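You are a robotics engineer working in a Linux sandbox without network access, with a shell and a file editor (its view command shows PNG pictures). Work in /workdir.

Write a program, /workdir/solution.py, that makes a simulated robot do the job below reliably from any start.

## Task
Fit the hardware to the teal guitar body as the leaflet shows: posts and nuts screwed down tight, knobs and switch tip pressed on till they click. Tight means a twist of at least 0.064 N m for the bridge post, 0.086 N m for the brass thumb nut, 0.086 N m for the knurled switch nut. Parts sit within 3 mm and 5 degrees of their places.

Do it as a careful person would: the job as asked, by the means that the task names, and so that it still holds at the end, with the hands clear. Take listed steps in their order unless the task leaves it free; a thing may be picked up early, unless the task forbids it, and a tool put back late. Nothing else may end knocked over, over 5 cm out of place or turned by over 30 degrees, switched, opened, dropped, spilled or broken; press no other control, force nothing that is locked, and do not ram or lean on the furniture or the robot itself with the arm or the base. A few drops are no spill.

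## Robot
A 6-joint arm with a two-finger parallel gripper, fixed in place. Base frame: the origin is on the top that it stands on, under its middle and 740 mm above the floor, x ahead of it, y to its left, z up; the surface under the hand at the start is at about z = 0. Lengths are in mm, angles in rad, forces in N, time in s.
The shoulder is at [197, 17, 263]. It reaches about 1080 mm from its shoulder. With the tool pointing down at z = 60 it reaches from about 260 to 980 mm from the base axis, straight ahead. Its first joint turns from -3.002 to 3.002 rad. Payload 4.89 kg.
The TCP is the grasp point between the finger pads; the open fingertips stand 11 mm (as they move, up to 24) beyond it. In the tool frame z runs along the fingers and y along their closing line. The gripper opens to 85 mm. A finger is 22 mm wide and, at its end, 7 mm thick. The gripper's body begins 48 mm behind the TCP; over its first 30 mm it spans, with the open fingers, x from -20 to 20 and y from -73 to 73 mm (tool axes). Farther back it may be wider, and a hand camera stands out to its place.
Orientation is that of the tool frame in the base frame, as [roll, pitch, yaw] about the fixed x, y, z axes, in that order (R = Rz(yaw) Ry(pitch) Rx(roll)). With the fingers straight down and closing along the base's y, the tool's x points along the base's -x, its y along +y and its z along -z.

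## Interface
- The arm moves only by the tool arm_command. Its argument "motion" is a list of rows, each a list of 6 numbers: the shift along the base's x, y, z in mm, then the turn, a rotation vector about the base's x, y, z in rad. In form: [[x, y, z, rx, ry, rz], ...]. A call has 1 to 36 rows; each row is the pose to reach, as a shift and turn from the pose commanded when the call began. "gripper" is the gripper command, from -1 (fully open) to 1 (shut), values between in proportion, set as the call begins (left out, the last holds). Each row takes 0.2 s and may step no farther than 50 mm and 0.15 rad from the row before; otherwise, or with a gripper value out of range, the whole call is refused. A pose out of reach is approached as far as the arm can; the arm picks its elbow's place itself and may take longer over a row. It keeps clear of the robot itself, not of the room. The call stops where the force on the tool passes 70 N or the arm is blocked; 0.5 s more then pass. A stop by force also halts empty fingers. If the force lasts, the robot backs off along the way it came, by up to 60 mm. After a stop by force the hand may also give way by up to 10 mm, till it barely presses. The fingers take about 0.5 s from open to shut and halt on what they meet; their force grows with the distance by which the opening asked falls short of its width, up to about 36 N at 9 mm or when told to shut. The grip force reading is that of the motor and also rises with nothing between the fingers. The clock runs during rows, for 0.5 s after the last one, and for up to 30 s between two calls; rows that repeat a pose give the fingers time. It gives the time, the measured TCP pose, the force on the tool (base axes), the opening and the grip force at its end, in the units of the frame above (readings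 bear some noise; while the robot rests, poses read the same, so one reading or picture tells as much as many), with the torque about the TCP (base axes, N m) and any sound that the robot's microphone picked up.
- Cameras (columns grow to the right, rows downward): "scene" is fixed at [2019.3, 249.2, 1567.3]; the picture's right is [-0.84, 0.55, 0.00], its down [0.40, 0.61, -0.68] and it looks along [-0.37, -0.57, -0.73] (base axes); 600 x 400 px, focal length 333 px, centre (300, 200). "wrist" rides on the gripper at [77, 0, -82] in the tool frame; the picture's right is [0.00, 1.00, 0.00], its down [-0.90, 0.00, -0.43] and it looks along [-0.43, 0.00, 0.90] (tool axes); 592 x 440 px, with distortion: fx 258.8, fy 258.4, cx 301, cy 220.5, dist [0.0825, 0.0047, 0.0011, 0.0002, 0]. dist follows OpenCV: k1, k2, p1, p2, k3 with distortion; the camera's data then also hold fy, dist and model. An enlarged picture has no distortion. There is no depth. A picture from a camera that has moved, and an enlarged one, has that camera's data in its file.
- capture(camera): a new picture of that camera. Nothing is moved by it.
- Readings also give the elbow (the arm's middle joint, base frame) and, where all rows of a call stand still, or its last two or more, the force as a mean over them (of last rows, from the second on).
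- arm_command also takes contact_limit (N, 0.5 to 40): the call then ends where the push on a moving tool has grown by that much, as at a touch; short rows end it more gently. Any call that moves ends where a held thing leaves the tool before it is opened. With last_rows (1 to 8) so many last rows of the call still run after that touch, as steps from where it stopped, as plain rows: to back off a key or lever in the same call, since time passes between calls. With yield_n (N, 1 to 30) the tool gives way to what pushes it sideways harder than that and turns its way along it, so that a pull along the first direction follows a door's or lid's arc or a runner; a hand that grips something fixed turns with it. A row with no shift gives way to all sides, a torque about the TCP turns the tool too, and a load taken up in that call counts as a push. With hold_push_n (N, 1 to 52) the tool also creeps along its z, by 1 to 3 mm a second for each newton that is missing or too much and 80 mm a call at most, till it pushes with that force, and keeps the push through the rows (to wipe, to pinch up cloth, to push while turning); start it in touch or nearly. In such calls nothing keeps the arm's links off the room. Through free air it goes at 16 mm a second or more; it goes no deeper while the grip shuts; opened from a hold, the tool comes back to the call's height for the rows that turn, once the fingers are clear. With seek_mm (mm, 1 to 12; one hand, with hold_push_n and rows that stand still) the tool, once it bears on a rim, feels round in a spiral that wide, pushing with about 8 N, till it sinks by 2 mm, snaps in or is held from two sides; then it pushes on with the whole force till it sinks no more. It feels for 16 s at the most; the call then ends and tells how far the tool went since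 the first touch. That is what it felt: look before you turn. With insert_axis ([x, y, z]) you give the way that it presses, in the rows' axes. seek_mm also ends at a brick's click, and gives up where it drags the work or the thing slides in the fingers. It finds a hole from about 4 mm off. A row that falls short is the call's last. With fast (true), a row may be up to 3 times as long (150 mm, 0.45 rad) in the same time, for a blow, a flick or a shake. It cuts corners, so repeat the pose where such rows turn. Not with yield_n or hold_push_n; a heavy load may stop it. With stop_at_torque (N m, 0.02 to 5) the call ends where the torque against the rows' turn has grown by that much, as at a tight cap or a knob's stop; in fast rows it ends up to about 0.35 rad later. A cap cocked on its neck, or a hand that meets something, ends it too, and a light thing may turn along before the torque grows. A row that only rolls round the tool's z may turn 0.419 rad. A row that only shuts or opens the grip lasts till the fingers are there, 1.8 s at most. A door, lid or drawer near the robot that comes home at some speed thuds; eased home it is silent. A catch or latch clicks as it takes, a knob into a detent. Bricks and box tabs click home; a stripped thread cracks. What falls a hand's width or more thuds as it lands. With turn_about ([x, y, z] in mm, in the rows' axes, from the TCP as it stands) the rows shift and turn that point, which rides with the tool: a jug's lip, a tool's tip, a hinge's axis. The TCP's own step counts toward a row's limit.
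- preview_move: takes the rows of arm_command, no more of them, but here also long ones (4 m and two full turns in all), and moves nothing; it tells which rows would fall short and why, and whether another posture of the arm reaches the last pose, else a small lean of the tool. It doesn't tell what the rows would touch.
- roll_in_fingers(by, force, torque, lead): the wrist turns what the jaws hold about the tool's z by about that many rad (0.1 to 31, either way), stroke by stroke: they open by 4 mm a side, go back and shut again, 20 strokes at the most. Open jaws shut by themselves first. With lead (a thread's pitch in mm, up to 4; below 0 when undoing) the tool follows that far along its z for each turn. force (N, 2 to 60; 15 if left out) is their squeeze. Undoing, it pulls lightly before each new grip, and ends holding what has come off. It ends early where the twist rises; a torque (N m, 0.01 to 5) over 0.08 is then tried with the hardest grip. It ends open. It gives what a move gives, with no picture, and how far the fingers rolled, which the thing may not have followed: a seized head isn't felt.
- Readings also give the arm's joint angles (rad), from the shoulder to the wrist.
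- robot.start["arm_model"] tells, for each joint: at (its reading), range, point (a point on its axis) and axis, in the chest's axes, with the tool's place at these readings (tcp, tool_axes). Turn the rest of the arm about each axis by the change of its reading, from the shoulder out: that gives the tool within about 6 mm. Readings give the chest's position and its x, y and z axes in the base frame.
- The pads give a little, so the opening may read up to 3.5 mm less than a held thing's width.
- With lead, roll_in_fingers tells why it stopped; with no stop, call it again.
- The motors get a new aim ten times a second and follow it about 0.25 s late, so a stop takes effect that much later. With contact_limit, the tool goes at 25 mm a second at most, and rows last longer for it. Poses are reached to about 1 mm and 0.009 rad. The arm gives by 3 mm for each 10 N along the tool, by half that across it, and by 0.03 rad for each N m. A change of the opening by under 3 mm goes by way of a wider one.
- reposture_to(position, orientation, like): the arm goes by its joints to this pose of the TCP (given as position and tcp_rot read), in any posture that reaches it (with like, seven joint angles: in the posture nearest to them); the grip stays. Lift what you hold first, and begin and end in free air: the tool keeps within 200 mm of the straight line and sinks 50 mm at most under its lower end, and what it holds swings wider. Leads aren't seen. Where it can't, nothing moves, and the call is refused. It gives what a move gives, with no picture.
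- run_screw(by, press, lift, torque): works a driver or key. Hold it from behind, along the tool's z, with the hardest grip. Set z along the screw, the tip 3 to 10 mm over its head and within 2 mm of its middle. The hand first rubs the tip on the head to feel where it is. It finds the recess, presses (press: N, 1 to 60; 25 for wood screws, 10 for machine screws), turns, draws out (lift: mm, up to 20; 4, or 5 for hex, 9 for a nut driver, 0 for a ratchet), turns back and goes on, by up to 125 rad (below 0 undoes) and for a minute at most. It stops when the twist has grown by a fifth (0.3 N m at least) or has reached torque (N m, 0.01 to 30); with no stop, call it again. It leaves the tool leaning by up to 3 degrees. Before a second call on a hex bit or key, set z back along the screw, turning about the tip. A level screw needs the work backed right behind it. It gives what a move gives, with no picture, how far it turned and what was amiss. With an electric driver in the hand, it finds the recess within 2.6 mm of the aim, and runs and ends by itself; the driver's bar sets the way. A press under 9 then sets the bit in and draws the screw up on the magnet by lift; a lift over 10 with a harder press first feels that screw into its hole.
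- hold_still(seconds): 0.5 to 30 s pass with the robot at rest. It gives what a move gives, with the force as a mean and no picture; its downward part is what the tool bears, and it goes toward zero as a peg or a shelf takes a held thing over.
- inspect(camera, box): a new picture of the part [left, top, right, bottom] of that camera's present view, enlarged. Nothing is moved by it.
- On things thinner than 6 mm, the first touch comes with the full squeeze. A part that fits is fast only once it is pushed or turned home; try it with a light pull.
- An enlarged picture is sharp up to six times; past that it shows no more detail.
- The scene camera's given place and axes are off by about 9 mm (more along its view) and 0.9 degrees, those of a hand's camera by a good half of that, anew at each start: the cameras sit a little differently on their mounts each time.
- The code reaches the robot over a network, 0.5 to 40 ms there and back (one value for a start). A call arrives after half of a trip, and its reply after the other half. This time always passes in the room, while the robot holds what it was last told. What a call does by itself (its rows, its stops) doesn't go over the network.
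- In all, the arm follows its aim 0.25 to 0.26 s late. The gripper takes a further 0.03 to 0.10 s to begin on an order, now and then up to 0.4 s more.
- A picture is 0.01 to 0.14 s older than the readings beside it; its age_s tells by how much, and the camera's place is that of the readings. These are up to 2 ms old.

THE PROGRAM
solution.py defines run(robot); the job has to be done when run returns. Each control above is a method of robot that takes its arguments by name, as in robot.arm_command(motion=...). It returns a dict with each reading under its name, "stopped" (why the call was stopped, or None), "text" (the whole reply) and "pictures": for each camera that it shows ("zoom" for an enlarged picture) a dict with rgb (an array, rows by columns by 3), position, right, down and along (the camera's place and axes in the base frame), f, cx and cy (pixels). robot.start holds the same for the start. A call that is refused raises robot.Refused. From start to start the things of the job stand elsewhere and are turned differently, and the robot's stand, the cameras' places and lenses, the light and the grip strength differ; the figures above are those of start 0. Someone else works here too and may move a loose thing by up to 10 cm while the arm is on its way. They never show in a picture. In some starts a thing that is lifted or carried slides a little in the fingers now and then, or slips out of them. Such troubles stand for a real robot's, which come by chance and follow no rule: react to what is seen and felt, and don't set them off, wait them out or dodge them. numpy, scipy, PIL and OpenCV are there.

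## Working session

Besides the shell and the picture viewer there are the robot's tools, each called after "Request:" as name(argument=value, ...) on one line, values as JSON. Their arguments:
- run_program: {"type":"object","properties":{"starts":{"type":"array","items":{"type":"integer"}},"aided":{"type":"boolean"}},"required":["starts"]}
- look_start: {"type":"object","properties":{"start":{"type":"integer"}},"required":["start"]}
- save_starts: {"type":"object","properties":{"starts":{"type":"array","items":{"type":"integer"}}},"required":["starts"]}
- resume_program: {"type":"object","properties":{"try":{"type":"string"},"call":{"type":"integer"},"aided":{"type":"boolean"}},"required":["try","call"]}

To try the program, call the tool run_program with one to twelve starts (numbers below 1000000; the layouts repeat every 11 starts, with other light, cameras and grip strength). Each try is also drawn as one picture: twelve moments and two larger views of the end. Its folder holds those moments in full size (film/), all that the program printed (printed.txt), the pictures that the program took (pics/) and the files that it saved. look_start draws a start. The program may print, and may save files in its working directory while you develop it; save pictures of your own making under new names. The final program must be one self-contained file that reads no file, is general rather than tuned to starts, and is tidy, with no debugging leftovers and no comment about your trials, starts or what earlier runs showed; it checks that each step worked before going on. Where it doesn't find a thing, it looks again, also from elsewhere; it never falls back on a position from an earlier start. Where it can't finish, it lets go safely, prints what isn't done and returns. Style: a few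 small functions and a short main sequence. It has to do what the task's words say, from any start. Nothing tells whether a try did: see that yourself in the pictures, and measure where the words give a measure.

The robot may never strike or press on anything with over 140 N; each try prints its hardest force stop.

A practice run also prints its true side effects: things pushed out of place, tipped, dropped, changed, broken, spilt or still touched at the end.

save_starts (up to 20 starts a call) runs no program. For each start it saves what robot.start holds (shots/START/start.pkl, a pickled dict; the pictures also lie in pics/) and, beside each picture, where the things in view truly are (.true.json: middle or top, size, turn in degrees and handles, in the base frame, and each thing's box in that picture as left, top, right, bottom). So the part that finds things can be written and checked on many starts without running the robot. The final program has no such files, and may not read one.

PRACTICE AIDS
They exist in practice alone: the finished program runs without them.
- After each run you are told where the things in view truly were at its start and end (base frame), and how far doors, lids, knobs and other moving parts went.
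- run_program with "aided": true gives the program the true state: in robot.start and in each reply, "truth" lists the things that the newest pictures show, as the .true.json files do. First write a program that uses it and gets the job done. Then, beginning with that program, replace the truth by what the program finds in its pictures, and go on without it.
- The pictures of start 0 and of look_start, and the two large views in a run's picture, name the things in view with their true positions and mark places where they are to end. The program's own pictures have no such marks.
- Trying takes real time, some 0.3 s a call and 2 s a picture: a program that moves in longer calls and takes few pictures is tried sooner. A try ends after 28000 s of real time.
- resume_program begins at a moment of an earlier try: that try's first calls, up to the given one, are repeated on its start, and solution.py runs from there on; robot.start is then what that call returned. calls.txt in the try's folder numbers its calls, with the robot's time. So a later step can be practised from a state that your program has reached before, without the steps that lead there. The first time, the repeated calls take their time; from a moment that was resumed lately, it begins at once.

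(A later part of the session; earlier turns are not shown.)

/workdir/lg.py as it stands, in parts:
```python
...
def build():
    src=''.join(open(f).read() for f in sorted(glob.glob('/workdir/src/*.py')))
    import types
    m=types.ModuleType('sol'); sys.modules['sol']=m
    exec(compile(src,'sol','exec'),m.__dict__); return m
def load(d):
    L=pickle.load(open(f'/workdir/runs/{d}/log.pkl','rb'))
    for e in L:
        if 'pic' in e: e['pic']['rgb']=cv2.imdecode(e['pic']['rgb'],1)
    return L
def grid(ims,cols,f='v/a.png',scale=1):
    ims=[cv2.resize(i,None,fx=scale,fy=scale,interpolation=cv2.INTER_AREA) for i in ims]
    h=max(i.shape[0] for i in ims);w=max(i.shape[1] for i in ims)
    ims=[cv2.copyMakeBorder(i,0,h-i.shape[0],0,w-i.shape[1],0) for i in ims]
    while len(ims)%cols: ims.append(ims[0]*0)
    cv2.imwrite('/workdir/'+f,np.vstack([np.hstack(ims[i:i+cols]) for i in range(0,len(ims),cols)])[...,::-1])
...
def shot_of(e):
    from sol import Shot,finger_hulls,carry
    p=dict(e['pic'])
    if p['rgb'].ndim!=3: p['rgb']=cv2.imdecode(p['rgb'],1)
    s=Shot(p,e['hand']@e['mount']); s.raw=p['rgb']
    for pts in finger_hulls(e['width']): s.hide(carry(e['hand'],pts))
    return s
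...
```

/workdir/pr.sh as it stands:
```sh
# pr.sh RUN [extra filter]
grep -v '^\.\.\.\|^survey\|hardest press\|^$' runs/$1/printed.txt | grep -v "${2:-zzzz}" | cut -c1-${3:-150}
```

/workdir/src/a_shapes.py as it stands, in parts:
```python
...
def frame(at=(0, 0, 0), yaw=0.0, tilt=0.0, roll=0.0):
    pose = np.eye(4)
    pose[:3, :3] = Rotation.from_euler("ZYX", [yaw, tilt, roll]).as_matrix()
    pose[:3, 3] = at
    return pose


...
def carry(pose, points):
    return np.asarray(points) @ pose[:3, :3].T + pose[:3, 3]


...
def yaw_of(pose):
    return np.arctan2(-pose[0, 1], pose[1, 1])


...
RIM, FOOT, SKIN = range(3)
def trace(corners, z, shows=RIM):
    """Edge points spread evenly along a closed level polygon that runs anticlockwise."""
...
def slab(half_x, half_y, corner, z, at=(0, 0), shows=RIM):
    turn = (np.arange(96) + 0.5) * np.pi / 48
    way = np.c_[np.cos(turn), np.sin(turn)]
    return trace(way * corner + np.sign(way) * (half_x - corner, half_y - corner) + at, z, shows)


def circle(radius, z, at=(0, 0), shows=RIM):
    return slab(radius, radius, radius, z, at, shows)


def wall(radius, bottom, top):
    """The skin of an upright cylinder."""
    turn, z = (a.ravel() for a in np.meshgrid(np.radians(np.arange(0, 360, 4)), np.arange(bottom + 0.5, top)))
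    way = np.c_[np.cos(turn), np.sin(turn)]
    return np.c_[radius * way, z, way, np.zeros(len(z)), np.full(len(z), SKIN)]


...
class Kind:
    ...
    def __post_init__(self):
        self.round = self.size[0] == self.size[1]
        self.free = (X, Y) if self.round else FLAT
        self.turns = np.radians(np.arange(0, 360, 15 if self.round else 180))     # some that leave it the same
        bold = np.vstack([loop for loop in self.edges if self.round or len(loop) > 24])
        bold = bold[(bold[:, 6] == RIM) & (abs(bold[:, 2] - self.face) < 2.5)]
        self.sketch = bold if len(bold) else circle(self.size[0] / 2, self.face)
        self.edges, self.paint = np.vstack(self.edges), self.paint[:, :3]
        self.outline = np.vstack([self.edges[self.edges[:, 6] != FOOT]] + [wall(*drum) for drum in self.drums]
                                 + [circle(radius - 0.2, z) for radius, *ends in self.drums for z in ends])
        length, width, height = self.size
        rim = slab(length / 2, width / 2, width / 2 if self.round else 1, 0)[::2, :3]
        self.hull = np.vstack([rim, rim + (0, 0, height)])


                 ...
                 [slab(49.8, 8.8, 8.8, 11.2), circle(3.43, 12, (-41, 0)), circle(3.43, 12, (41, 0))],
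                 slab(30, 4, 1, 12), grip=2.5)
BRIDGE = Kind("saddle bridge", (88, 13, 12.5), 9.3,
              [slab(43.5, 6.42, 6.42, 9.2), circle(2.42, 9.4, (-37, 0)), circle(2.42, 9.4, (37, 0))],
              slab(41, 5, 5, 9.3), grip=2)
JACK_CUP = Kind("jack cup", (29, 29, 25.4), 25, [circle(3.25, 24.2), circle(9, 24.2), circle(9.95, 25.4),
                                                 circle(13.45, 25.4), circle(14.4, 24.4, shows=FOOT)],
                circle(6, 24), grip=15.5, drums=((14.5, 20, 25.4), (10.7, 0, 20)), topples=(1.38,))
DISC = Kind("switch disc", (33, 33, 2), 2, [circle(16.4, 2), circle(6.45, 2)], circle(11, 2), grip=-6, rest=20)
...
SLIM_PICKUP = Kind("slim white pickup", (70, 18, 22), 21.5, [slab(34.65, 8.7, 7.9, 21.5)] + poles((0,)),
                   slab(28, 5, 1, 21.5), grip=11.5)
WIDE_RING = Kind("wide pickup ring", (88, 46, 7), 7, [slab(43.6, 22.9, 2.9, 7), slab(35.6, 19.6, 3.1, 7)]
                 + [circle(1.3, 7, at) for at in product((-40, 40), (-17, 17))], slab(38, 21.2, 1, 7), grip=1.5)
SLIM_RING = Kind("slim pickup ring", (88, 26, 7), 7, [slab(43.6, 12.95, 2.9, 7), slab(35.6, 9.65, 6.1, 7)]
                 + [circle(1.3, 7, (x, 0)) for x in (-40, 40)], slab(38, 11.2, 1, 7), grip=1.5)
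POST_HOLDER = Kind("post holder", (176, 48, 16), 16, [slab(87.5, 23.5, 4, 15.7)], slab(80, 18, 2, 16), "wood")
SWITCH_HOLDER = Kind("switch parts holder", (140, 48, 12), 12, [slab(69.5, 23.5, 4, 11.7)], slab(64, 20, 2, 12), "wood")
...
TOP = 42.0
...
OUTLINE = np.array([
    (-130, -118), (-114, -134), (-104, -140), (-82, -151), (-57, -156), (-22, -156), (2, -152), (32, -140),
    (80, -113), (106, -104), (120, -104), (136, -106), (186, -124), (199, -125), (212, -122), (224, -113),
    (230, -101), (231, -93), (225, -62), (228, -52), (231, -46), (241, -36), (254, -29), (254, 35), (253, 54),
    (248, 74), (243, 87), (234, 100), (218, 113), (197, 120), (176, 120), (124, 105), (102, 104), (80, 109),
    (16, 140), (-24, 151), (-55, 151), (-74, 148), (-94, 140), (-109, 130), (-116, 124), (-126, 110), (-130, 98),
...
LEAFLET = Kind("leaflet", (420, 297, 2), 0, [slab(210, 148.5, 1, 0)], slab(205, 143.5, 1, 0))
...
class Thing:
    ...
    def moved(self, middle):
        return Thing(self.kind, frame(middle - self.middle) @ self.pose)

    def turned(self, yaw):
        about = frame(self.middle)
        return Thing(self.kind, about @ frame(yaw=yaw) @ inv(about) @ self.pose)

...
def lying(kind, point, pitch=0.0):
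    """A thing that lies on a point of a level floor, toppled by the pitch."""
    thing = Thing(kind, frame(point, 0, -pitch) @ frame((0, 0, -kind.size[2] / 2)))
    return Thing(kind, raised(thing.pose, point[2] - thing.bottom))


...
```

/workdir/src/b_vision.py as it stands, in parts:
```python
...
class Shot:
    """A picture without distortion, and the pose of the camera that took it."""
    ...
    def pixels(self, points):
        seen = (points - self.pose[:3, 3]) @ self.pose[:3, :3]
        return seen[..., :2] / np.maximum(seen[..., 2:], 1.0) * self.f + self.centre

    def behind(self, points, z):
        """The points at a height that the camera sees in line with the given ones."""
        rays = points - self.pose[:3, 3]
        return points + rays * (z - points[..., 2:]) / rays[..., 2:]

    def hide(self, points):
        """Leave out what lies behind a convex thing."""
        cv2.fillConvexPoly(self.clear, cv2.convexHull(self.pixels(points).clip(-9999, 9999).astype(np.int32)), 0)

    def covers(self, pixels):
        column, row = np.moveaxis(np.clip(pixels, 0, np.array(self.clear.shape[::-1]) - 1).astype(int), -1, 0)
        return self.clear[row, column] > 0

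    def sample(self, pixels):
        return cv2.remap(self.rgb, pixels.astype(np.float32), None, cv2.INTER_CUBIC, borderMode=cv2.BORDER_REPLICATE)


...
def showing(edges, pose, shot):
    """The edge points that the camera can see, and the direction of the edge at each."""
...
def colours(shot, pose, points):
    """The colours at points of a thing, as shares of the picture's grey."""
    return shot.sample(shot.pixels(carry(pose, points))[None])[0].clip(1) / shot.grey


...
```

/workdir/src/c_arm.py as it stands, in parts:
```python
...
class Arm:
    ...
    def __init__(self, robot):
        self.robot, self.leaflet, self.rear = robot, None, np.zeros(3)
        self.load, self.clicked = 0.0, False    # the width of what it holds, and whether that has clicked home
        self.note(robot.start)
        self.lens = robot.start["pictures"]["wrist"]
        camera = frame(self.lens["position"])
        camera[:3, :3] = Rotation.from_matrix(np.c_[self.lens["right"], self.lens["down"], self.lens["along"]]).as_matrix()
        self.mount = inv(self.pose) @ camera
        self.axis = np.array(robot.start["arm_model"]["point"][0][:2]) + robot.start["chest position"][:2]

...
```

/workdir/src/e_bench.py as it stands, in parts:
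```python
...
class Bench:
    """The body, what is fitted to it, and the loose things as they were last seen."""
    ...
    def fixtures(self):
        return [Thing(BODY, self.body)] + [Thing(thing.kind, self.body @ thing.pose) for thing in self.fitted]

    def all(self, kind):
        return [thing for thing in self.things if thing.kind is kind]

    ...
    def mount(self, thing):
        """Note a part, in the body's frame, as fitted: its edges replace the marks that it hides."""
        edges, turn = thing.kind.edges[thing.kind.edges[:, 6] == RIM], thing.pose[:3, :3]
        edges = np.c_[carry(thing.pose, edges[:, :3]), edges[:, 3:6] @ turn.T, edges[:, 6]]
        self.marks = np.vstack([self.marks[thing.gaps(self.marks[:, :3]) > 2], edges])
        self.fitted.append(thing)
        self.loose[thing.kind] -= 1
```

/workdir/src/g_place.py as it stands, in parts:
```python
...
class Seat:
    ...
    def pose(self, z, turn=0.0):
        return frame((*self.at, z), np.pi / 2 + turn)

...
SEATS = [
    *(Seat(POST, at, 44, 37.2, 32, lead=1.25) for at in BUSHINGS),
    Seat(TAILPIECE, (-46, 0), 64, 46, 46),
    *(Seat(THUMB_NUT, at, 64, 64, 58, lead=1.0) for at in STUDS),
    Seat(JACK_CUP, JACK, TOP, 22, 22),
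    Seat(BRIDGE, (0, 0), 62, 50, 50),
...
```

```bash
cd /workdir && python - <<'E'
import pickle,numpy as np,glob,lg
S=lg.build()
from sol import *
np.set_printoptions(precision=1,suppress=True,linewidth=200)
for d in ('028_start158','027_start147','027_start151','028_start162','026_start136','026_start140','027_start143','027_start144'):
    C=pickle.load(open(f'runs/{d}/cmd.pkl','rb'))
    print(d)
    for c in C[:3]: print('  ',c['clock'],c['aim'][:3,3],round(np.degrees(yaw_of(c['aim']))),'->',c['pose'][:3,3],round(np.degrees(yaw_of(c['pose']))),c['elbow'],(c['stopped'] or '')[:60])
E
ls runs/028_start158/film runs/028_start158/pics; cat runs/028_start158/printed.txt | grep -v '^\.\.\.' | head
```

```text
028_start158
   1.9 [ 548.6 -115.8  292.2] 0 -> [ 547.  -114.2  421.1] 0 [53.7, 10.4, 688.0] 
   3.9 [ 547.  -114.2  421.1] 0 -> [ 545.7 -116.3  421.2] -2 [53.7, 10.4, 688.0] stopped in row 3: the arm was blocked (forearm on something 
027_start147
   1.8 [453.4 -33.8 315.3] 0 -> [453.  -33.4 420. ] 0 [-46.0, 56.6, 670.2] 
   5.1 [453.  -33.4 420. ] 0 -> [565.5 235.6 426.2] 25 [156.5, 26.9, 678.1] 
   9.8 [565.5 235.6 426.2] 25 -> [548.4 150.1 404.2] 17 [111.8, 10.1, 685.7] 
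027_start151
   2.0 [631.5 -84.3 266.4] 0 -> [631.  -83.8 420.5] 0 [127.3, -19.1, 681.8] 
   5.3 [631.  -83.8 420.5] 0 -> [567.4 235.8 426.5] 25 [160.2, 27.6, 674.2] 
   9.9 [567.4 235.8 426.5] 25 -> [551.  148.2 405.7] 17 [112.2, 10.2, 683.8] 
028_start162
   2.0 [447.1  91.8 286.8] 0 -> [446.7  92.9 421. ] 0 [-57.7, 18.4, 670.0] 
   4.5 [446.7  92.9 421. ] 0 -> [564.2 236.  426.7] 25 [159.6, 27.8, 672.3] 
   8.8 [564.2 236.  426.7] 25 -> [558.4 142.1 403.8] 16 [122.6, 8.0, 682.3] 
026_start136
   2.2 [237.6 434.4 258.6] 0 -> [237.3 434.4 420.4] 0 [25.7, -27.5, 687.7] 
   6.0 [237.3 434.4 420.4] 0 -> [566.  235.8 425.1] 25 [152.6, 29.6, 675.7] 
   10.4 [566.  235.8 425.1] 25 -> [545.  149.3 405.6] 17 [112.0, 10.2, 687.1] 
026_start140
   2.0 [594.8 206.6 267.8] 0 -> [596.7 206.  419.1] 0 [128.0, 16.2, 683.9] 
   4.6 [596.7 206.  419.1] 0 -> [564.5 236.8 427.8] 25 [154.7, 28.6, 678.3] 
   9.4 [564.5 236.8 427.8] 25 -> [547.8 150.6 402.7] 17 [111.8, 9.8, 682.8] 
027_start143
   1.8 [  -9.5 -490.5  315.9] 0 -> [ -10.8 -490.1  420. ] 0 [70.0, 11.7, 687.9] 
   5.7 [ -10.8 -490.1  420. ] 0 -> [ 421.4 -427.8  427. ] -50 [113.5, -85.5, 677.8] 
   11.0 [ 421.4 -427.8  427. ] -50 -> [ 192.  -505.6  403.3] -75 [66.1, -63.7, 685.6] 
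027_start144
   2.0 [ 286.1 -404.2  266.1] 0 -> [ 285.9 -404.5  419.5] 0 [56.2, 48.3, 685.3] 
   5.1 [ 285.9 -404.5  419.5] 0 -> [ 418.3 -427.6  427. ] -50 [111.5, -87.9, 674.9] 
   10.6 [ 418.3 -427.6  427. ] -50 -> [ 200.9 -491.4  404.8] -74 [67.2, -50.1, 684.0] 
runs/028_start158/film:
00_0s.png
01_0s.png
02_0s.png
03_0s.png
04_0s.png
05_0s.png
06_4s.png
07_4s.png
08_4s.png
09_4s.png
10_4s.png
11_4s.png

runs/028_start158/pics:
000_scene.json
000_scene.png
000_wrist.json
000_wrist.png
   >> 3.9 the forearm leant on something, up to 44 N
   >> 3.9 stopped in row 3: the arm was blocked (forearm on something outside); the commanded pose is now the measured one

Traceback (most recent call last):
  File "solution.py", line 1359, in run
    try: _run2(robot)
```

View /workdir/runs/028_start158/film.png

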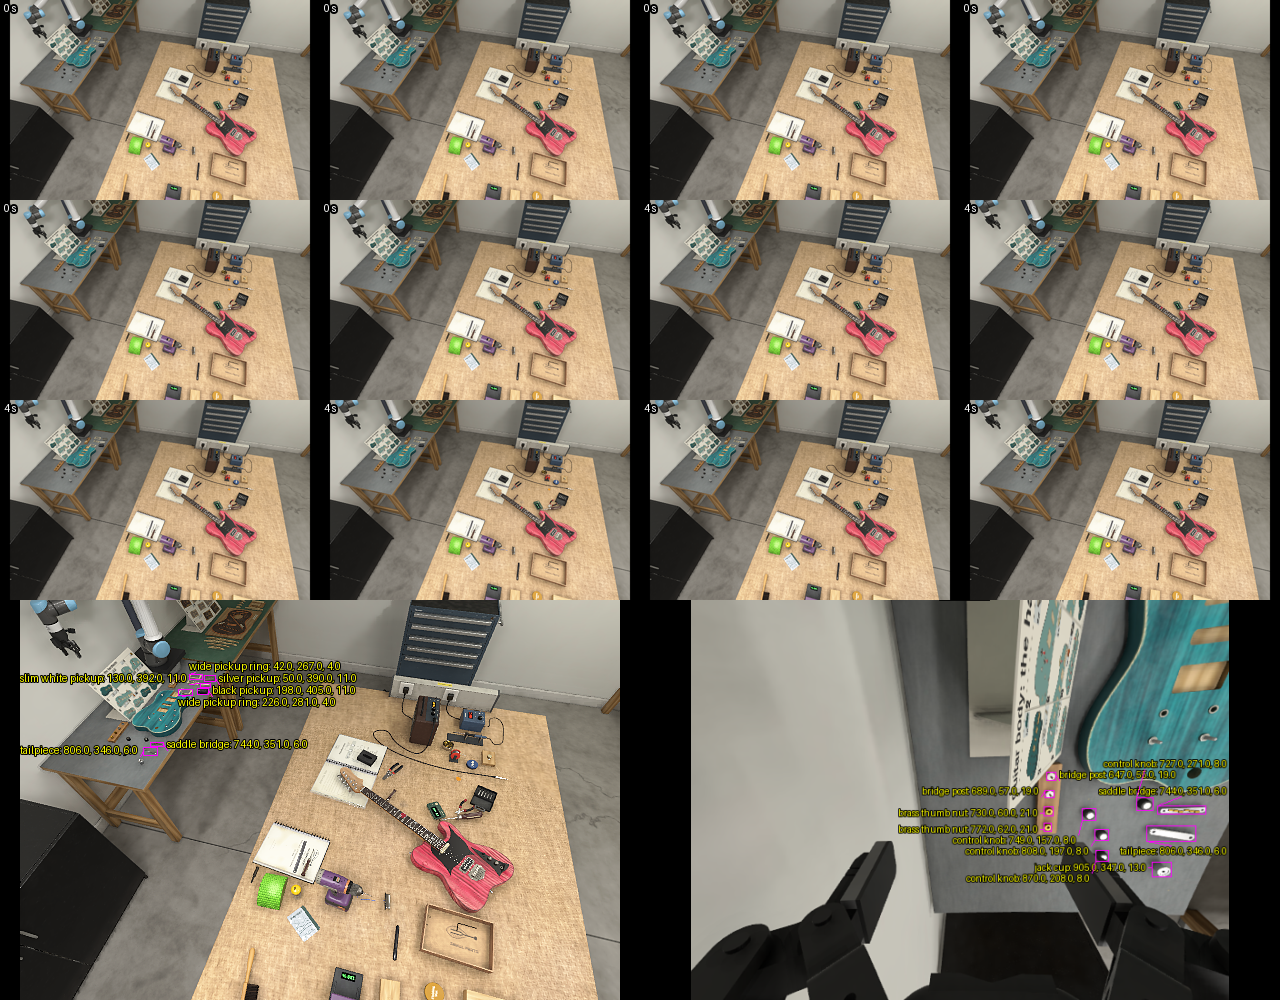

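```bash
cd /workdir && python - <<'E'
import lg,glob,json,cv2,numpy as np
S=lg.build()
from sol import *
res=[]
for f in sorted(glob.glob('runs/0[12]*/pics/000_scene.json'))+sorted(glob.glob('shots/*/pics/*scene.json')):
    j=json.load(open(f)); im=cv2.imread(f.replace('.json','.png'))[...,::-1]
    key=tuple(j['position'])
    if key in [r[0] for r in res]: continue
    cam=frame(j['position']); cam[:3,:3]=np.c_[j['right'],j['down'],j['along']]
    sh=Shot(dict(rgb=im,f=j['f'],cx=j['cx'],cy=j['cy']),cam)
    disc=np.array([(x,y,TOP) for x,y in product(range(-120,121,15),repeat=2)],float)
    B=np.arange(-170,171,10); sc=[]
    for b in B:
        c=colours(sh,frame((520*np.cos(np.radians(b)),520*np.sin(np.radians(b)),0)),disc)
        sc.append(np.mean((c[:,0]<0.75*c[:,1])&(c[:,2]>0.85*c[:,1])))
    sc=np.array(sc); k=sc.argmax(); res.append((key,B[k],round(sc[k],2),round(sc[abs(B-B[k])>35].max(),2),f))
import collections
print(len(res),collections.Counter(int(r[1]) for r in res)); print(sorted(res,key=lambda r:r[2]-r[3])[:6])
E
```

```text
74 Counter({-50: 31, -60: 10, 30: 10, 40: 4, 90: 3, 100: 3, 120: 2, -170: 2, 80: 2, 110: 2, -150: 1, 140: 1, -40: 1, -160: 1, 50: 1})
[((1534.3, 455.4, 1595.1), np.int64(120), np.float64(0.82), np.float64(0.81), 'shots/12/pics/000_scene.json'), ((2131.9, 401.8, 1403.1), np.int64(40), np.float64(0.74), np.float64(0.73), 'runs/025_start130/pics/000_scene.json'), ((2504.1, 821.2, 1230.2), np.int64(-50), np.float64(0.73), np.float64(0.72), 'runs/026_start134/pics/000_scene.json'), ((1674.5, 743.4, 1252.1), np.int64(-60), np.float64(0.77), np.float64(0.76), 'runs/026_start138/pics/000_scene.json'), ((2285.8, 449.0, 1229.2), np.int64(-60), np.float64(0.9), np.float64(0.89), 'runs/026_start142/pics/000_scene.json'), ((-561.2, 2128.3, 1185.2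), np.int64(30), np.float64(0.83), np.float64(0.81), 'shots/15/pics/000_scene.json')]
```

```bash
cd /workdir && for s in 154 155 156 157 159 160 162; do echo "## $s"; bash pr.sh 028_start$s 'measure\|  grip \|width\|body\|in hand\|above\|sunk' 200 | tr '\n' ' ' | sed 's/=====/\n/g' | sed 's/[0-9.]* DROP \[[^]]*\] \[[^]]*\]//; s/\[(0, 0.2).*//' | tr '\n' ';' ; echo; done; cat > hd.py <<'E'
# cases of run 028
import lg,pickle,numpy as np,cv2
S=lg.build()
from sol import *
KINDS={k.name:k for k in [s.kind for s in SEATS]+[POST_HOLDER,SWITCH_HOLDER]}
STARTS=(154,155,156,157,159,160,162)
def cases(s):
    return pickle.load(open(f'/workdir/runs/028_start{s}/log.pkl','rb')),pickle.load(open(f'/workdir/runs/028_start{s}/cases.pkl','rb'))
class FakeArm: pass
def bench_of(c):
    a=FakeArm(); a.leaflet=Thing(LEAFLET,c['leaflet']); b=Bench(a,c['body'],[s.kind for s in SEATS])
    b.things=[Thing(KINDS[k],p) for k,p in c['things']+c['fallen']]
    for k,p in c['fitted']: b.mount(Thing(KINDS[k],p))
    return b
E
python - <<'E'
from hd import *
ims=[]
for s,n in ((155,0),(156,4),(157,6)):
    L,C=cases(s); c=C[n]
    for v in c['views'][:3]:
        sh=lg.shot_of(L[v['wide']]); ims.append(sh.raw)
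lg.grid(ims,3)
E
```

```text
## 154
  missing [] ; silver pickup (50, 0) 166.9 ; black pickup (160, 0) 212.3 ; bridge post  ([273.0, -480.0, 52.0], 0, 103.0) ; bridge post  ([263.0, -617.0, 14.0], 37, 111.0) ; tailpiece  ([340.0, -602.0, 48.0], 0, 84.0) ; brass thumb nut  ([238.0, -651.0, 5.0], 0, 111.0) ; jack cup  ([393.0, -649.0, 13.0], 79, -101.0) ; saddle bridge  ([346.0, -549.0, 48.0], 0, 92.0) ; switch nut  ([245.0, -198.0, 4.0], 0, 81.0) ; slim white pickup  ([457.0, -189.0, 11.0], 180, -89.0) ; switch tip  ([233.0, -256.0, 46.0], 90, 73.0) ; control knob  ([454.0, -744.0, 12.0], 90, 130.0) [(0, -0.3), (1.2, -0.3), (-1.2, -0.3), (2.4, 0.7)] ; wide pickup ring  ([327.0, -393.0, 52.0], 18, 80.0) ; slim pickup ring  ([345.0, -180.0, 7.0], 162, -79.0) 
## 155
  missing [] ; silver pickup (50, 0) 123.9 ; bridge post  ([231.0, -524.0, 51.0], 65, 79.0) ; bridge post  ([296.0, -571.0, 57.0], 0, 88.0) ; tailpiece 268.8 take it is not where it was expected ; brass thumb nut  ([249.0, -596.0, 47.0], 0, 98.0) ; jack cup  ([363.0, -594.0, 47.0], 46, 74.0) ; saddle bridge  ([351.0, -590.0, 48.0], 90, 9.0) ; switch nut  None ; slim white pickup  ([310.0, -376.0, 47.0], 44, 90.0) ; switch tip  None ; control knob  ([278.0, -690.0, 8.0], 0, 50.0) ; wide pickup ring  ([307.0, -257.0, 46.0], 0, 81.0) ; black pickup  ([310.0, -320.0, 43.0], 0, 90.0) 
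## 156
  missing [] ; bridge post  ([230.0, -561.0, 57.0], 0, 109.0) ; bridge post  ([261.0, -618.0, 15.0], 0, 105.0) ; tailpiece  ([309.0, -555.0, 48.0], 180, -91.0) ; brass thumb nut  ([221.0, -643.0, 5.0], 0, 108.0) ; jack cup  ([323.0, -767.0, 13.0], 79, -2.0) ; saddle bridge 394.2 take it is not where it was expected ; switch nut  ([207.0, -97.0, 4.0], 0, 79.0) ; slim white pickup  ([415.0, -207.0, 11.0], 0, 83.0) ; switch tip  ([241.0, -92.0, 9.0], 0, 84.0) ; control knob  ([388.0, -708.0, 8.0], 0, 120.0) ; wide pickup ring  ([305.0, -178.0, 4.0], 0, 91.0) ; black pickup  ([324.0, -308.0, 53.0], 0, 90.0) 
## 157
  missing [] ; silver pickup (50, 0) 124.0 ; bridge post  ([204.0, -603.0, 57.0], 0, 112.0) ; bridge post  ([347.0, -480.0, 52.0], 0, 104.0) ; tailpiece  ([310.0, -526.0, 52.0], 0, 90.0) ; brass thumb nut  ([179.0, -733.0, 5.0], 0, 100.0) ; jack cup  ([433.0, -753.0, 13.0], 79, 90.0) [(0, -0.3), (1.2, -0.3), (-1.2, -0.3), (2.4, 0.7)] ; saddle bridge  ([307.0, -505.0, 48.0], 180, -87.0) ; switch nut  ([246.0, -274.0, 46.0], 0, 118.0) ; slim white pickup  ([322.0, -357.0, 53.0], 0, 90.0) ; switch tip  ([228.0, -257.0, 46.0], 90, 91.0) ; control knob  ([343.0, -625.0, 50.0], 0, 69.0) ; wide pickup ring  ([339.0, -337.0, 45.0], 0, 91.0) ; black pickup  ([326.0, -304.0, 57.0], 15, 92.0) 
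## 159
  missing [] ; silver pickup (50, 0) 162.6 ; black pickup (160, 0) 207.4 ; bridge post  ([255.0, -508.0, 51.0], 65, -70.0) ; bridge post  ([194.0, -638.0, 9.0], 90, -1.0) ; tailpiece  ([311.0, -542.0, 51.0], 90, 0.0) ; brass thumb nut  ([240.0, -593.0, 47.0], 0, 83.0) ; jack cup  ([389.0, -846.0, 13.0], 79, 164.0) [(0, -0.3), (1.2, -0.3), (-1.2, -0.3), (2.4, 0.7)] ; saddle bridge  ([371.0, -582.0, 48.0], 0, 91.0) ; switch nut  ([251.0, -129.0, 4.0], 180, 98.0) ; slim white pickup  ([337.0, -358.0, 51.0], 90, 126.0) ; switch tip  ([223.0, -295.0, 75.0], 54, 99.0) ; control knob  ([416.0, -565.0, 60.0], 24, 73.0) ; wide pickup ring  ([320.0, -287.0, 52.0], 16, 89.0) ; wide pickup ring  ([333.0, -55.0, 3.0], 0, 90.0) 
## 160
  missing [] ; bridge post  ([270.0, -576.0, 57.0], 0, 79.0) ; bridge post  ([312.0, -608.0, 57.0], 0, 78.0) ; tailpiece  ([311.0, -526.0, 52.0], 0, 89.0) ; brass thumb nut  ([269.0, -526.0, 69.0], 0, 74.0) ; jack cup  ([362.0, -788.0, 13.0], 0, 98.0) [(0, -0.3), (1.2, -0.3), (-1.2, -0.3), (2.4, 0.7)] ; saddle bridge  ([381.0, -666.0, 6.0], 0, 97.0) ; switch nut  ([221.0, -103.0, 4.0], 0, 74.0) ; slim white pickup  ([432.0, -124.0, 11.0], 0, 82.0) ; switch tip  ([243.0, -80.0, 9.0], 0, 75.0) ; control knob  ([330.0, -840.0, 8.0], 0, 76.0) [(0, -0.3), (1.2, -0.3), (-1.2, -0.3), (2.4, 0.7)] ; wide pickup ring  ([333.0, -80.0, 7.0], 10, 84.0) ; black pickup 688.6 take the fingers met something on their way down 
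## 162
  missing [] ; silver pickup (50, 0) 161.3 ; bridge post  ([759.0, 140.0, 31.0], 0, 172.0) ; bridge post 250.5 take it is not where it was expected ; tailpiece  ([576.0, 260.0, 52.0], 0, 180.0) ; brass thumb nut  ([733.0, 166.0, 5.0], 0, 157.0) ; jack cup  ([683.0, 325.0, 55.0], 0, 178.0) ; saddle bridge  ([628.0, 324.0, 50.0], 3, -177.0) ; switch nut  None ; slim white pickup  ([411.0, 274.0, 53.0], 0, -178.0) ; switch tip  None ; control knob  ([703.0, 294.0, 8.0], 0, 167.0) ; slim pickup ring  ([418.0, 261.0, 54.0], 50, 175.0) ; black pickup  ([275.0, 349.0, 11.0], 0, -167.0) 
```

View /workdir/v/a.png

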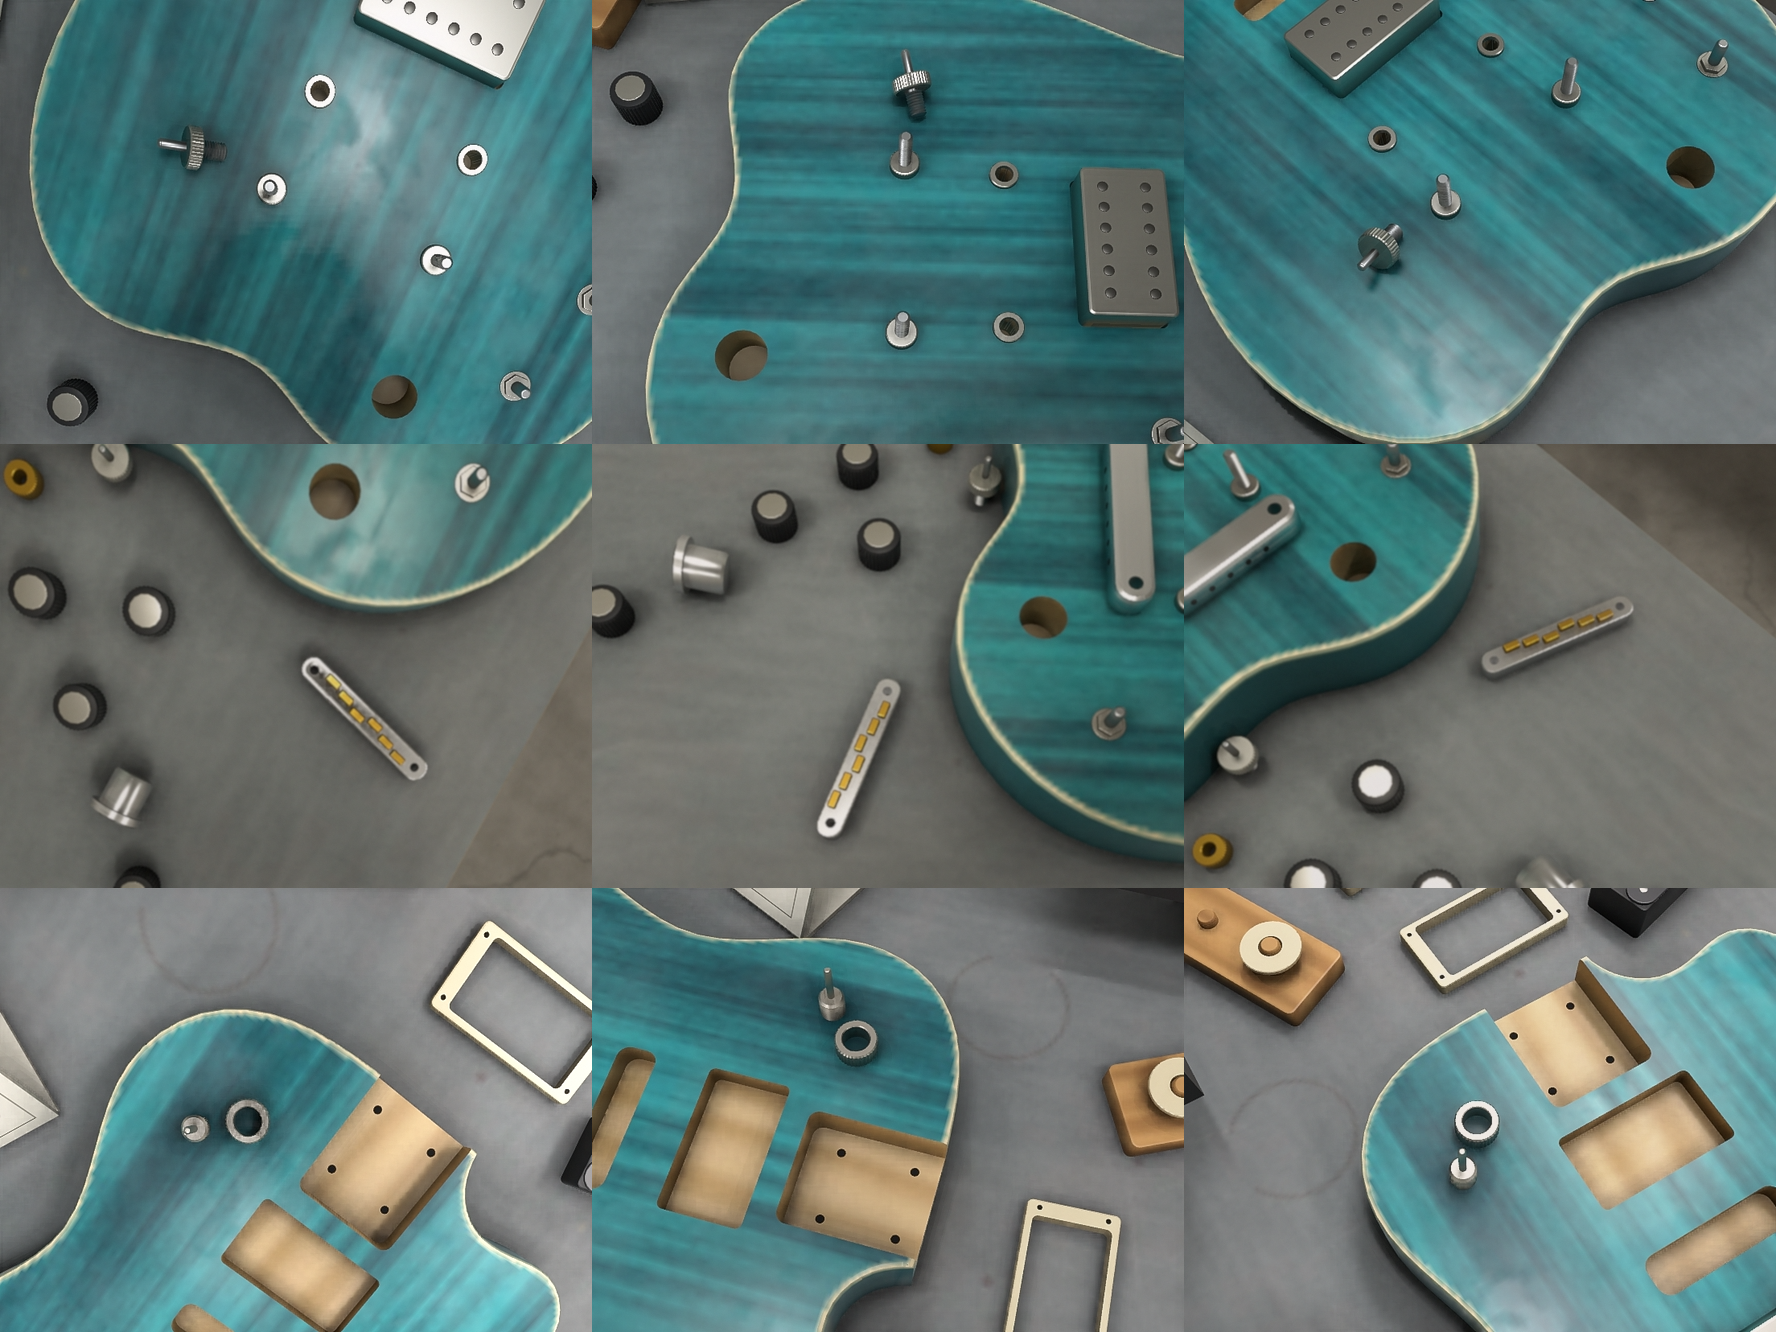

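```bash
cd /workdir && cat > fb2.py <<'E'
import lg,glob,json,cv2,numpy as np,time
S=lg.build()
from sol import *
seen=set(); R=[]
def shot(f):
    j=json.load(open(f)); im=cv2.imread(f.replace('.json','.png'))[...,::-1]
    cam=frame(j['position']); cam[:3,:3]=np.c_[j['right'],j['down'],j['along']]
    return Shot(dict(rgb=im,f=j['f'],cx=j['cx'],cy=j['cy']),cam),tuple(j['position'])
for f in sorted(glob.glob('runs/0[12]*/pics/000_scene.json'))+sorted(glob.glob('shots/*/pics/*scene.json')):
    sc,key=shot(f)
    if key in seen: continue
    seen.add(key); wr,wp=shot(f.replace('scene','wrist'))
    n=int(f.split('start')[-1].split('/')[0]) if 'runs' in f else int(f.split('/')[1])
    true=np.array((480,260.)) if n%11 in (4,8) else np.array((311,-430.))
    out=[]
    for sh in (wr,sc):
        g=np.array([(x,y,TOP) for x,y in product(range(-800,801,10),repeat=2)],float)
        ok=sh.covers(sh.pixels(g))&(carry(inv(sh.pose),g)[:,2]>50)
        c=colours(sh,np.eye(4),g[:30000]); t=((c[:,0]<0.7*c[:,1])&(c[:,2]>0.85*c[:,1])&(c[:,2]<1.3*c[:,1])&ok).reshape(161,161).astype(np.float32)
        b=cv2.blur(t,(21,21)); k=b.argmax(); p=g[k,:2]
        out+=[norm(p-true),b.max()]
    R.append([n]+out+list(wp[:2]))
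R=np.array(R); print(len(R)); print(R[R[:,1]>130].round(2)); print(np.sort(R[:,2])[:8]); print((R[:,3]>150).sum(),R[R[:,3]>150][:10].round(2))
E
python fb2.py
```

```text
74
[[ 136.    139.28    0.78  110.      0.9   161.1   434.6 ]
 [ 137.    704.44    0.     50.8     0.89  546.    148.  ]
 [ 154.   1170.99    0.    180.61    0.91  544.7   143.4 ]
 [  22.    142.97    0.02   41.48    0.92  519.1  -240.6 ]
 [  55.   1170.99    0.     22.83    0.91  526.   -115.9 ]]
[0.   0.   0.   0.   0.01 0.02 0.02 0.02]
2 [[ 146.     98.09    0.76  263.14    0.85  113.5  -523.6 ]
 [ 154.   1170.99    0.    180.61    0.91  544.7   143.4 ]]
```

```bash
cd /workdir && python - <<'E'
src=open('fb2.py').read()
src=src[:src.index('    out=[]')]+'''    out=[]
    B=np.arange(-170,171,10)
    disc=np.array([(x,y,TOP) for x,y in product(range(-120,121,12),repeat=2)],float)
    s=[]
    for b in B:
        p=frame((530*np.cos(np.radians(b)),530*np.sin(np.radians(b)),0))
        c=colours(sc,p,disc); s.append(np.mean(np.clip((np.minimum(c[:,1],c[:,2])-c[:,0])/c.max(axis=1),0,1)*sc.covers(sc.pixels(carry(p,disc)))))
    s=np.array(s); tb=np.degrees(np.arctan2(true[1],true[0]))
    R.append([n,B[s.argmax()]-tb,s.max(),s[abs(B-tb)>35].max()])
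R=np.array(R); print(len(R),R[:,1].min(),R[:,1].max()); print(R[np.argsort(R[:,2]-R[:,3])[:8]].round(2))
'''
exec(src)
E
```

```text
74 -5.876553587875364 14.123446412124636
[[146.    -5.88   0.33   0.19]
 [  4.     1.56   0.27   0.12]
 [160.    14.12   0.24   0.08]
 [116.     4.12   0.27   0.09]
 [113.     4.12   0.38   0.2 ]
 [118.     1.56   0.35   0.16]
 [157.    14.12   0.33   0.12]
 [132.    -5.88   0.34   0.12]]
```

```bash
cd /workdir && cp -r src src_v027 && python - <<'E'
p='src/a_shapes.py'; s=open(p).read()
s=s.replace('''def wall(radius, bottom, top):
    """The skin of an upright cylinder."""
    turn, z = (a.ravel() for a in np.meshgrid(np.radians(np.arange(0, 360, 4)), np.arange(bottom + 0.5, top)))
    way = np.c_[np.cos(turn), np.sin(turn)]
    return np.c_[radius * way, z, way, np.zeros(len(z)), np.full(len(z), SKIN)]
''','''def wall(radius, bottom, top, stretch=0.0):
    """The skin of an upright cylinder whose halves stand so far from the middle."""
    turn, z = (a.ravel() for a in np.meshgrid(np.radians(np.arange(1, 360, 4)), np.arange(bottom + 0.5, top)))
    way = np.c_[np.cos(turn), np.sin(turn)]
    return np.c_[radius * way + np.sign(way) * (stretch, 0), z, way, np.zeros(len(z)), np.full(len(z), SKIN)]
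''')
s=s.replace('''        self.round = self.size[0] == self.size[1]
''','''        length, width, height = self.size
        self.round, self.stretch = length == width, (length - width) / 2
''')
s=s.replace('''        self.outline = np.vstack([self.edges[self.edges[:, 6] != FOOT]] + [wall(*drum) for drum in self.drums]
                                 + [circle(radius - 0.2, z) for radius, *ends in self.drums for z in ends])
        length, width, height = self.size
''','''        ends = [slab(radius + self.stretch, radius, radius, z) for radius, *ends in self.drums for z in ends]
        self.outline = np.vstack([self.edges[self.edges[:, 6] != FOOT], *ends, *(wall(*drum, self.stretch) for drum in self.drums)])
''')
s=s.replace("slab(30, 4, 1, 12), grip=2.5)","slab(30, 4, 1, 12), grip=2.5, drums=((9.5, 0, 11.5),), topples=(1.57,))")
s=s.replace("slab(41, 5, 5, 9.3), grip=2)","slab(41, 5, 5, 9.3), grip=2, drums=((6.5, 0, 9.2),), topples=(1.57, 3.14))")
s=s.replace("slab(28, 5, 1, 21.5), grip=11.5)","slab(28, 5, 1, 21.5), grip=11.5, drums=((9, 0, 21.3),), topples=(1.57, 3.14))")
s=s.replace("topples=(1.38,))","topples=(1.38, 3.14))")
s=s.replace('''    thing = Thing(kind, frame(point, 0, -pitch) @ frame((0, 0, -kind.size[2] / 2)))''','''    fall = frame(point, tilt=-pitch) if kind.round else frame(point, roll=pitch)
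    thing = Thing(kind, fall @ frame((0, 0, -kind.size[2] / 2)))''')
open(p,'w').write(s)
E
cat > hs.py <<'E'
from hd import *
import time
def outline(thing, shot):
    kind = thing.kind
    if not kind.drums: return kind.edges
    sight = carry(inv(thing.pose), shot.pose[:3, 3]) - (0, 0, kind.size[2] / 2)
    sight /= norm(sight)
    edges = kind.outline[(kind.outline[:, 6] != SKIN) | (abs(kind.outline[:, 3:6] @ sight) < 0.2)]
    x,y,z = (edges[:, None, :3] + np.outer((0.7, 1.5, 3, 6, 12), sight)).T
    out=np.hypot(np.maximum(abs(x)-kind.stretch,0),y)
    return edges[~np.any([(out < radius - 0.5) & (z > bottom) & (z < top - 0.2) for radius, bottom, top in kind.drums], axis=(0, 1))]
def shadow2(thing, shot, height):
    points, along = showing(outline(thing, shot), thing.pose, shot)
    here, ahead = shot.behind(carry(thing.pose, np.array([points, points + 0.1 * along])), height)[..., :2]
    w=norm(ahead-here,axis=1)/0.1/np.maximum(norm(along,axis=1),1e-6)
    return here, np.arctan2(*(ahead - here).T[::-1]), np.minimum(w,1)
SAT=30; BASE=0.0; POW=0.0; WEIGH=1
def grain2(image):
    across, down = cv2.Sobel(image, -1, 1, 0, scale=1 / 8), cv2.Sobel(image, -1, 0, 1, scale=1 / 8)
    xx, yy, xy = ((a * b).sum(axis=2) for a, b in ((across, across), (down, down), (across, down)))
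    return cv2.GaussianBlur(np.dstack([xx - yy, 2 * xy]) / (xx + yy + SAT)[..., None], (0, 0), 0.8)
def matches(shot,guesses,middle,shifts,step):
    shadows=[shadow2(g,shot,middle[2]) for g in guesses]
    cells=np.round((shot.behind(middle+shifts,middle[2])-middle)[:,:2]/step).astype(int)
    half=abs(cells).max(); radius=int(max(abs(p - middle[:2]).max() for p,_,_ in shadows) / step) + 2
    line=np.arange(-half-radius,half+radius+1)*step
    pixels = shot.pixels(middle + np.dstack([*np.meshgrid(line, line), np.zeros((len(line), len(line)))]))
    picture = grain2(shot.sample(pixels)) * shot.covers(pixels)[..., None].astype(np.float32)
    idx=(cells[:,1]+half)*(2*half+1)+cells[:,0]+half; out=[]
    for places, angles, w in shadows:
        w=w**WEIGH
        column, row = np.round((places - middle[:2]) / step).astype(int).T + radius
        stencil = np.zeros((2 * radius + 1, 2 * radius + 1, 2), np.float32)
        np.add.at(stencil, (row, column), -np.c_[np.cos(2 * angles), np.sin(2 * angles)]*w[:,None] / w.sum())
        out.append((cv2.matchTemplate(picture, stencil, cv2.TM_CCORR).ravel()[idx]-BASE)*np.float32((w.sum()/150)**POW))
    return np.array(out)
def search2(shots,guesses,reach,step,count=1,rise=0):
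    middle=guesses[0].middle
    line=np.arange(-int(reach/step),int(reach/step)+1)*step
    shifts=np.stack(np.meshgrid(line,line,np.arange(-rise,rise+0.1,2*step)),-1).reshape(-1,3)
    scores=sum(matches(s,guesses,middle,shifts,step) for s in shots)/len(shots)
    score,which=scores.max(axis=0),scores.argmax(axis=0); found=[]
    for _ in range(count):
        k=score.argmax(); g=guesses[which[k]]
        found.append(Thing(g.kind,frame(shifts[k])@g.pose,float(score[k])))
        score[norm(shifts[:,:2]-shifts[k,:2],axis=1)<0.6*g.kind.size[1]]=-1
    return found
def stances(kind,middle,every):
    out=[]
    for pitch in (0,*kind.topples):
        t=lying(kind,(0,0,0),pitch).moved(middle)
        deg=[0] if t.aimless else np.arange(0,360,every) if kind.round else np.arange(0,360 if 0<pitch<3 else 180,every/4)
        out+=[t.turned(y) for y in np.radians(deg)]
    return out
def mask(shot,bench,mode):
    if mode==0: return
    for o in bench.things+bench.fixtures()[1:]+[bench.arm.leaflet]:
        if o.kind in (WIDE_RING,SLIM_RING,POST_HOLDER,SWITCH_HOLDER):
            if mode>1: dots(shot,carry(o.pose,np.vstack([o.kind.edges[:,:3],o.kind.edges[:,:3]*(1,1,0)])),2)
        elif o.kind.name!='peg' or mode>2: shot.hide(carry(o.pose,o.kind.hull*(1,1,1)))
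    if mode>1: dots(shot,carry(bench.body,np.vstack([trace(OUTLINE*0.993,TOP)[:,:3],trace(OUTLINE,TOP)[:,:3]])),3)
    if mode>2: dots(shot,carry(bench.body,bench.marks[:,:3]),1.5)
def dots(shot,pts,r):
    sc=shot.f/np.median((pts-shot.pose[:3,3])@shot.pose[:3,2])
    for u in shot.pixels(pts).clip(-9999,9999).astype(int): cv2.circle(shot.clear,(int(u[0]),int(u[1])),int(r*sc),0,-1)
def leads(shots,kind,point,step=1.0,every=20,tile=60,planes=(10,32,54),rise=10):
    out=[]
    for z in planes:
        for x,y in product((-tile,0,tile),repeat=2):
            out+=search2(shots,stances(kind,np.r_[point[:2]+(x,y),z],every),tile/2+1,step,2,rise)
    keep=[]
    for t in sorted(out,key=lambda t:-t.merit):
        if all(norm(t.middle-o.middle)>12 for o in keep): keep.append(t)
    return keep
E
cat > hs1.py <<'E'
import hs,sys
from hs import *
for k,v in (a.split('=') for a in sys.argv[3:]): setattr(hs,k,float(v))
mode=int(sys.argv[2])
for s in eval(sys.argv[1]):
    L,C=cases(s)
    for n,c in enumerate(C):
        t=c['truth']; kind=KINDS[c['kind']]
        if not t or t['tilt']==0 and n%3: continue
        b=bench_of(c); t0=time.time(); m=np.array(t['centre'],float)
        shots=[lg.shot_of(L[v['wide']]) for v in c['views'][:3]]
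        for sh in shots: mask(sh,b,mode)
        R=leads(shots,kind,c['point'],1.0 if kind.round else 1.6)
        tol=7 if kind.round else 12
        rank=[i for i,r in enumerate(R) if norm(r.middle-m)<tol]; fa=[r.merit for r in R if norm(r.middle-m)>=tol]
        print(s,n,f'{kind.name:18s}',f"{t['tilt']:3d}",'off',int(abs(m[:2]-c['point'][:2]).max()),'rank',rank[:1],*([round(R[rank[0]].merit,2),round(np.degrees(np.arccos(R[rank[0]].pose[2,2]))),R[rank[0]].middle-m] if rank else []),'false',np.array(fa[:3]),round(time.time()-t0),flush=True)
E
export OMP_NUM_THREADS=1; (timeout 560 python hs1.py "(154,155,156)" 2 > o1.txt 2>&1 &  timeout 560 python hs1.py "(157,159,160,162)" 2 > o2.txt 2>&1; wait); cat o1.txt o2.txt
```

```text
154 0 bridge post          0 off 14 rank [0] 0.54 0 [-0.  0.  0.] false [0.45 0.4  0.31] 22
Traceback (most recent call last):
  File "/workdir/hs1.py", line 12, in <module>
    for sh in shots: mask(sh,b,mode)
                     ~~~~^^^^^^^^^^^
  File "/workdir/hs.py", line 59, in mask
    if mode>1: dots(shot,carry(o.pose,np.vstack([o.kind.edges[:,:3],o.kind.edges[:,:3]*(1,1,0)])),2)
               ~~~~^^^^^^^^^^^^^^^^^^^^^^^^^^^^^^^^^^^^^^^^^^^^^^^^^^^^^^^^^^^^^^^^^^^^^^^^^^^^^^^^^
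  File "/workdir/hs.py", line 65, in dots
    for u in shot.pixels(pts).clip(-9999,9999).astype(int): cv2.circle(shot.clear,(int(u[0]),int(u[1])),int(r*sc),0,-1)
                                                            ~~~~~~~~~~^^^^^^^^^^^^^^^^^^^^^^^^^^^^^^^^^^^^^^^^^^^^^^^^^
cv2.error: OpenCV(4.12.0) /io/opencv/modules/imgproc/src/drawing.cpp:1912: error: (-215:Assertion failed) radius >= 0 && thickness <= MAX_THICKNESS && 0 <= shift && shift <= XY_SHIFT in function 'circle'

Traceback (most recent call last):
  File "/workdir/hs1.py", line 12, in <module>
    for sh in shots: mask(sh,b,mode)
                     ~~~~^^^^^^^^^^^
  File "/workdir/hs.py", line 59, in mask
    if mode>1: dots(shot,carry(o.pose,np.vstack([o.kind.edges[:,:3],o.kind.edges[:,:3]*(1,1,0)])),2)
               ~~~~^^^^^^^^^^^^^^^^^^^^^^^^^^^^^^^^^^^^^^^^^^^^^^^^^^^^^^^^^^^^^^^^^^^^^^^^^^^^^^^^^
  File "/workdir/hs.py", line 65, in dots
    for u in shot.pixels(pts).clip(-9999,9999).astype(int): cv2.circle(shot.clear,(int(u[0]),int(u[1])),int(r*sc),0,-1)
                                                            ~~~~~~~~~~^^^^^^^^^^^^^^^^^^^^^^^^^^^^^^^^^^^^^^^^^^^^^^^^^
cv2.error: OpenCV(4.12.0) /io/opencv/modules/imgproc/src/drawing.cpp:1912: error: (-215:Assertion failed) radius >= 0 && thickness <= MAX_THICKNESS && 0 <= shift && shift <= XY_SHIFT in function 'circle'
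```

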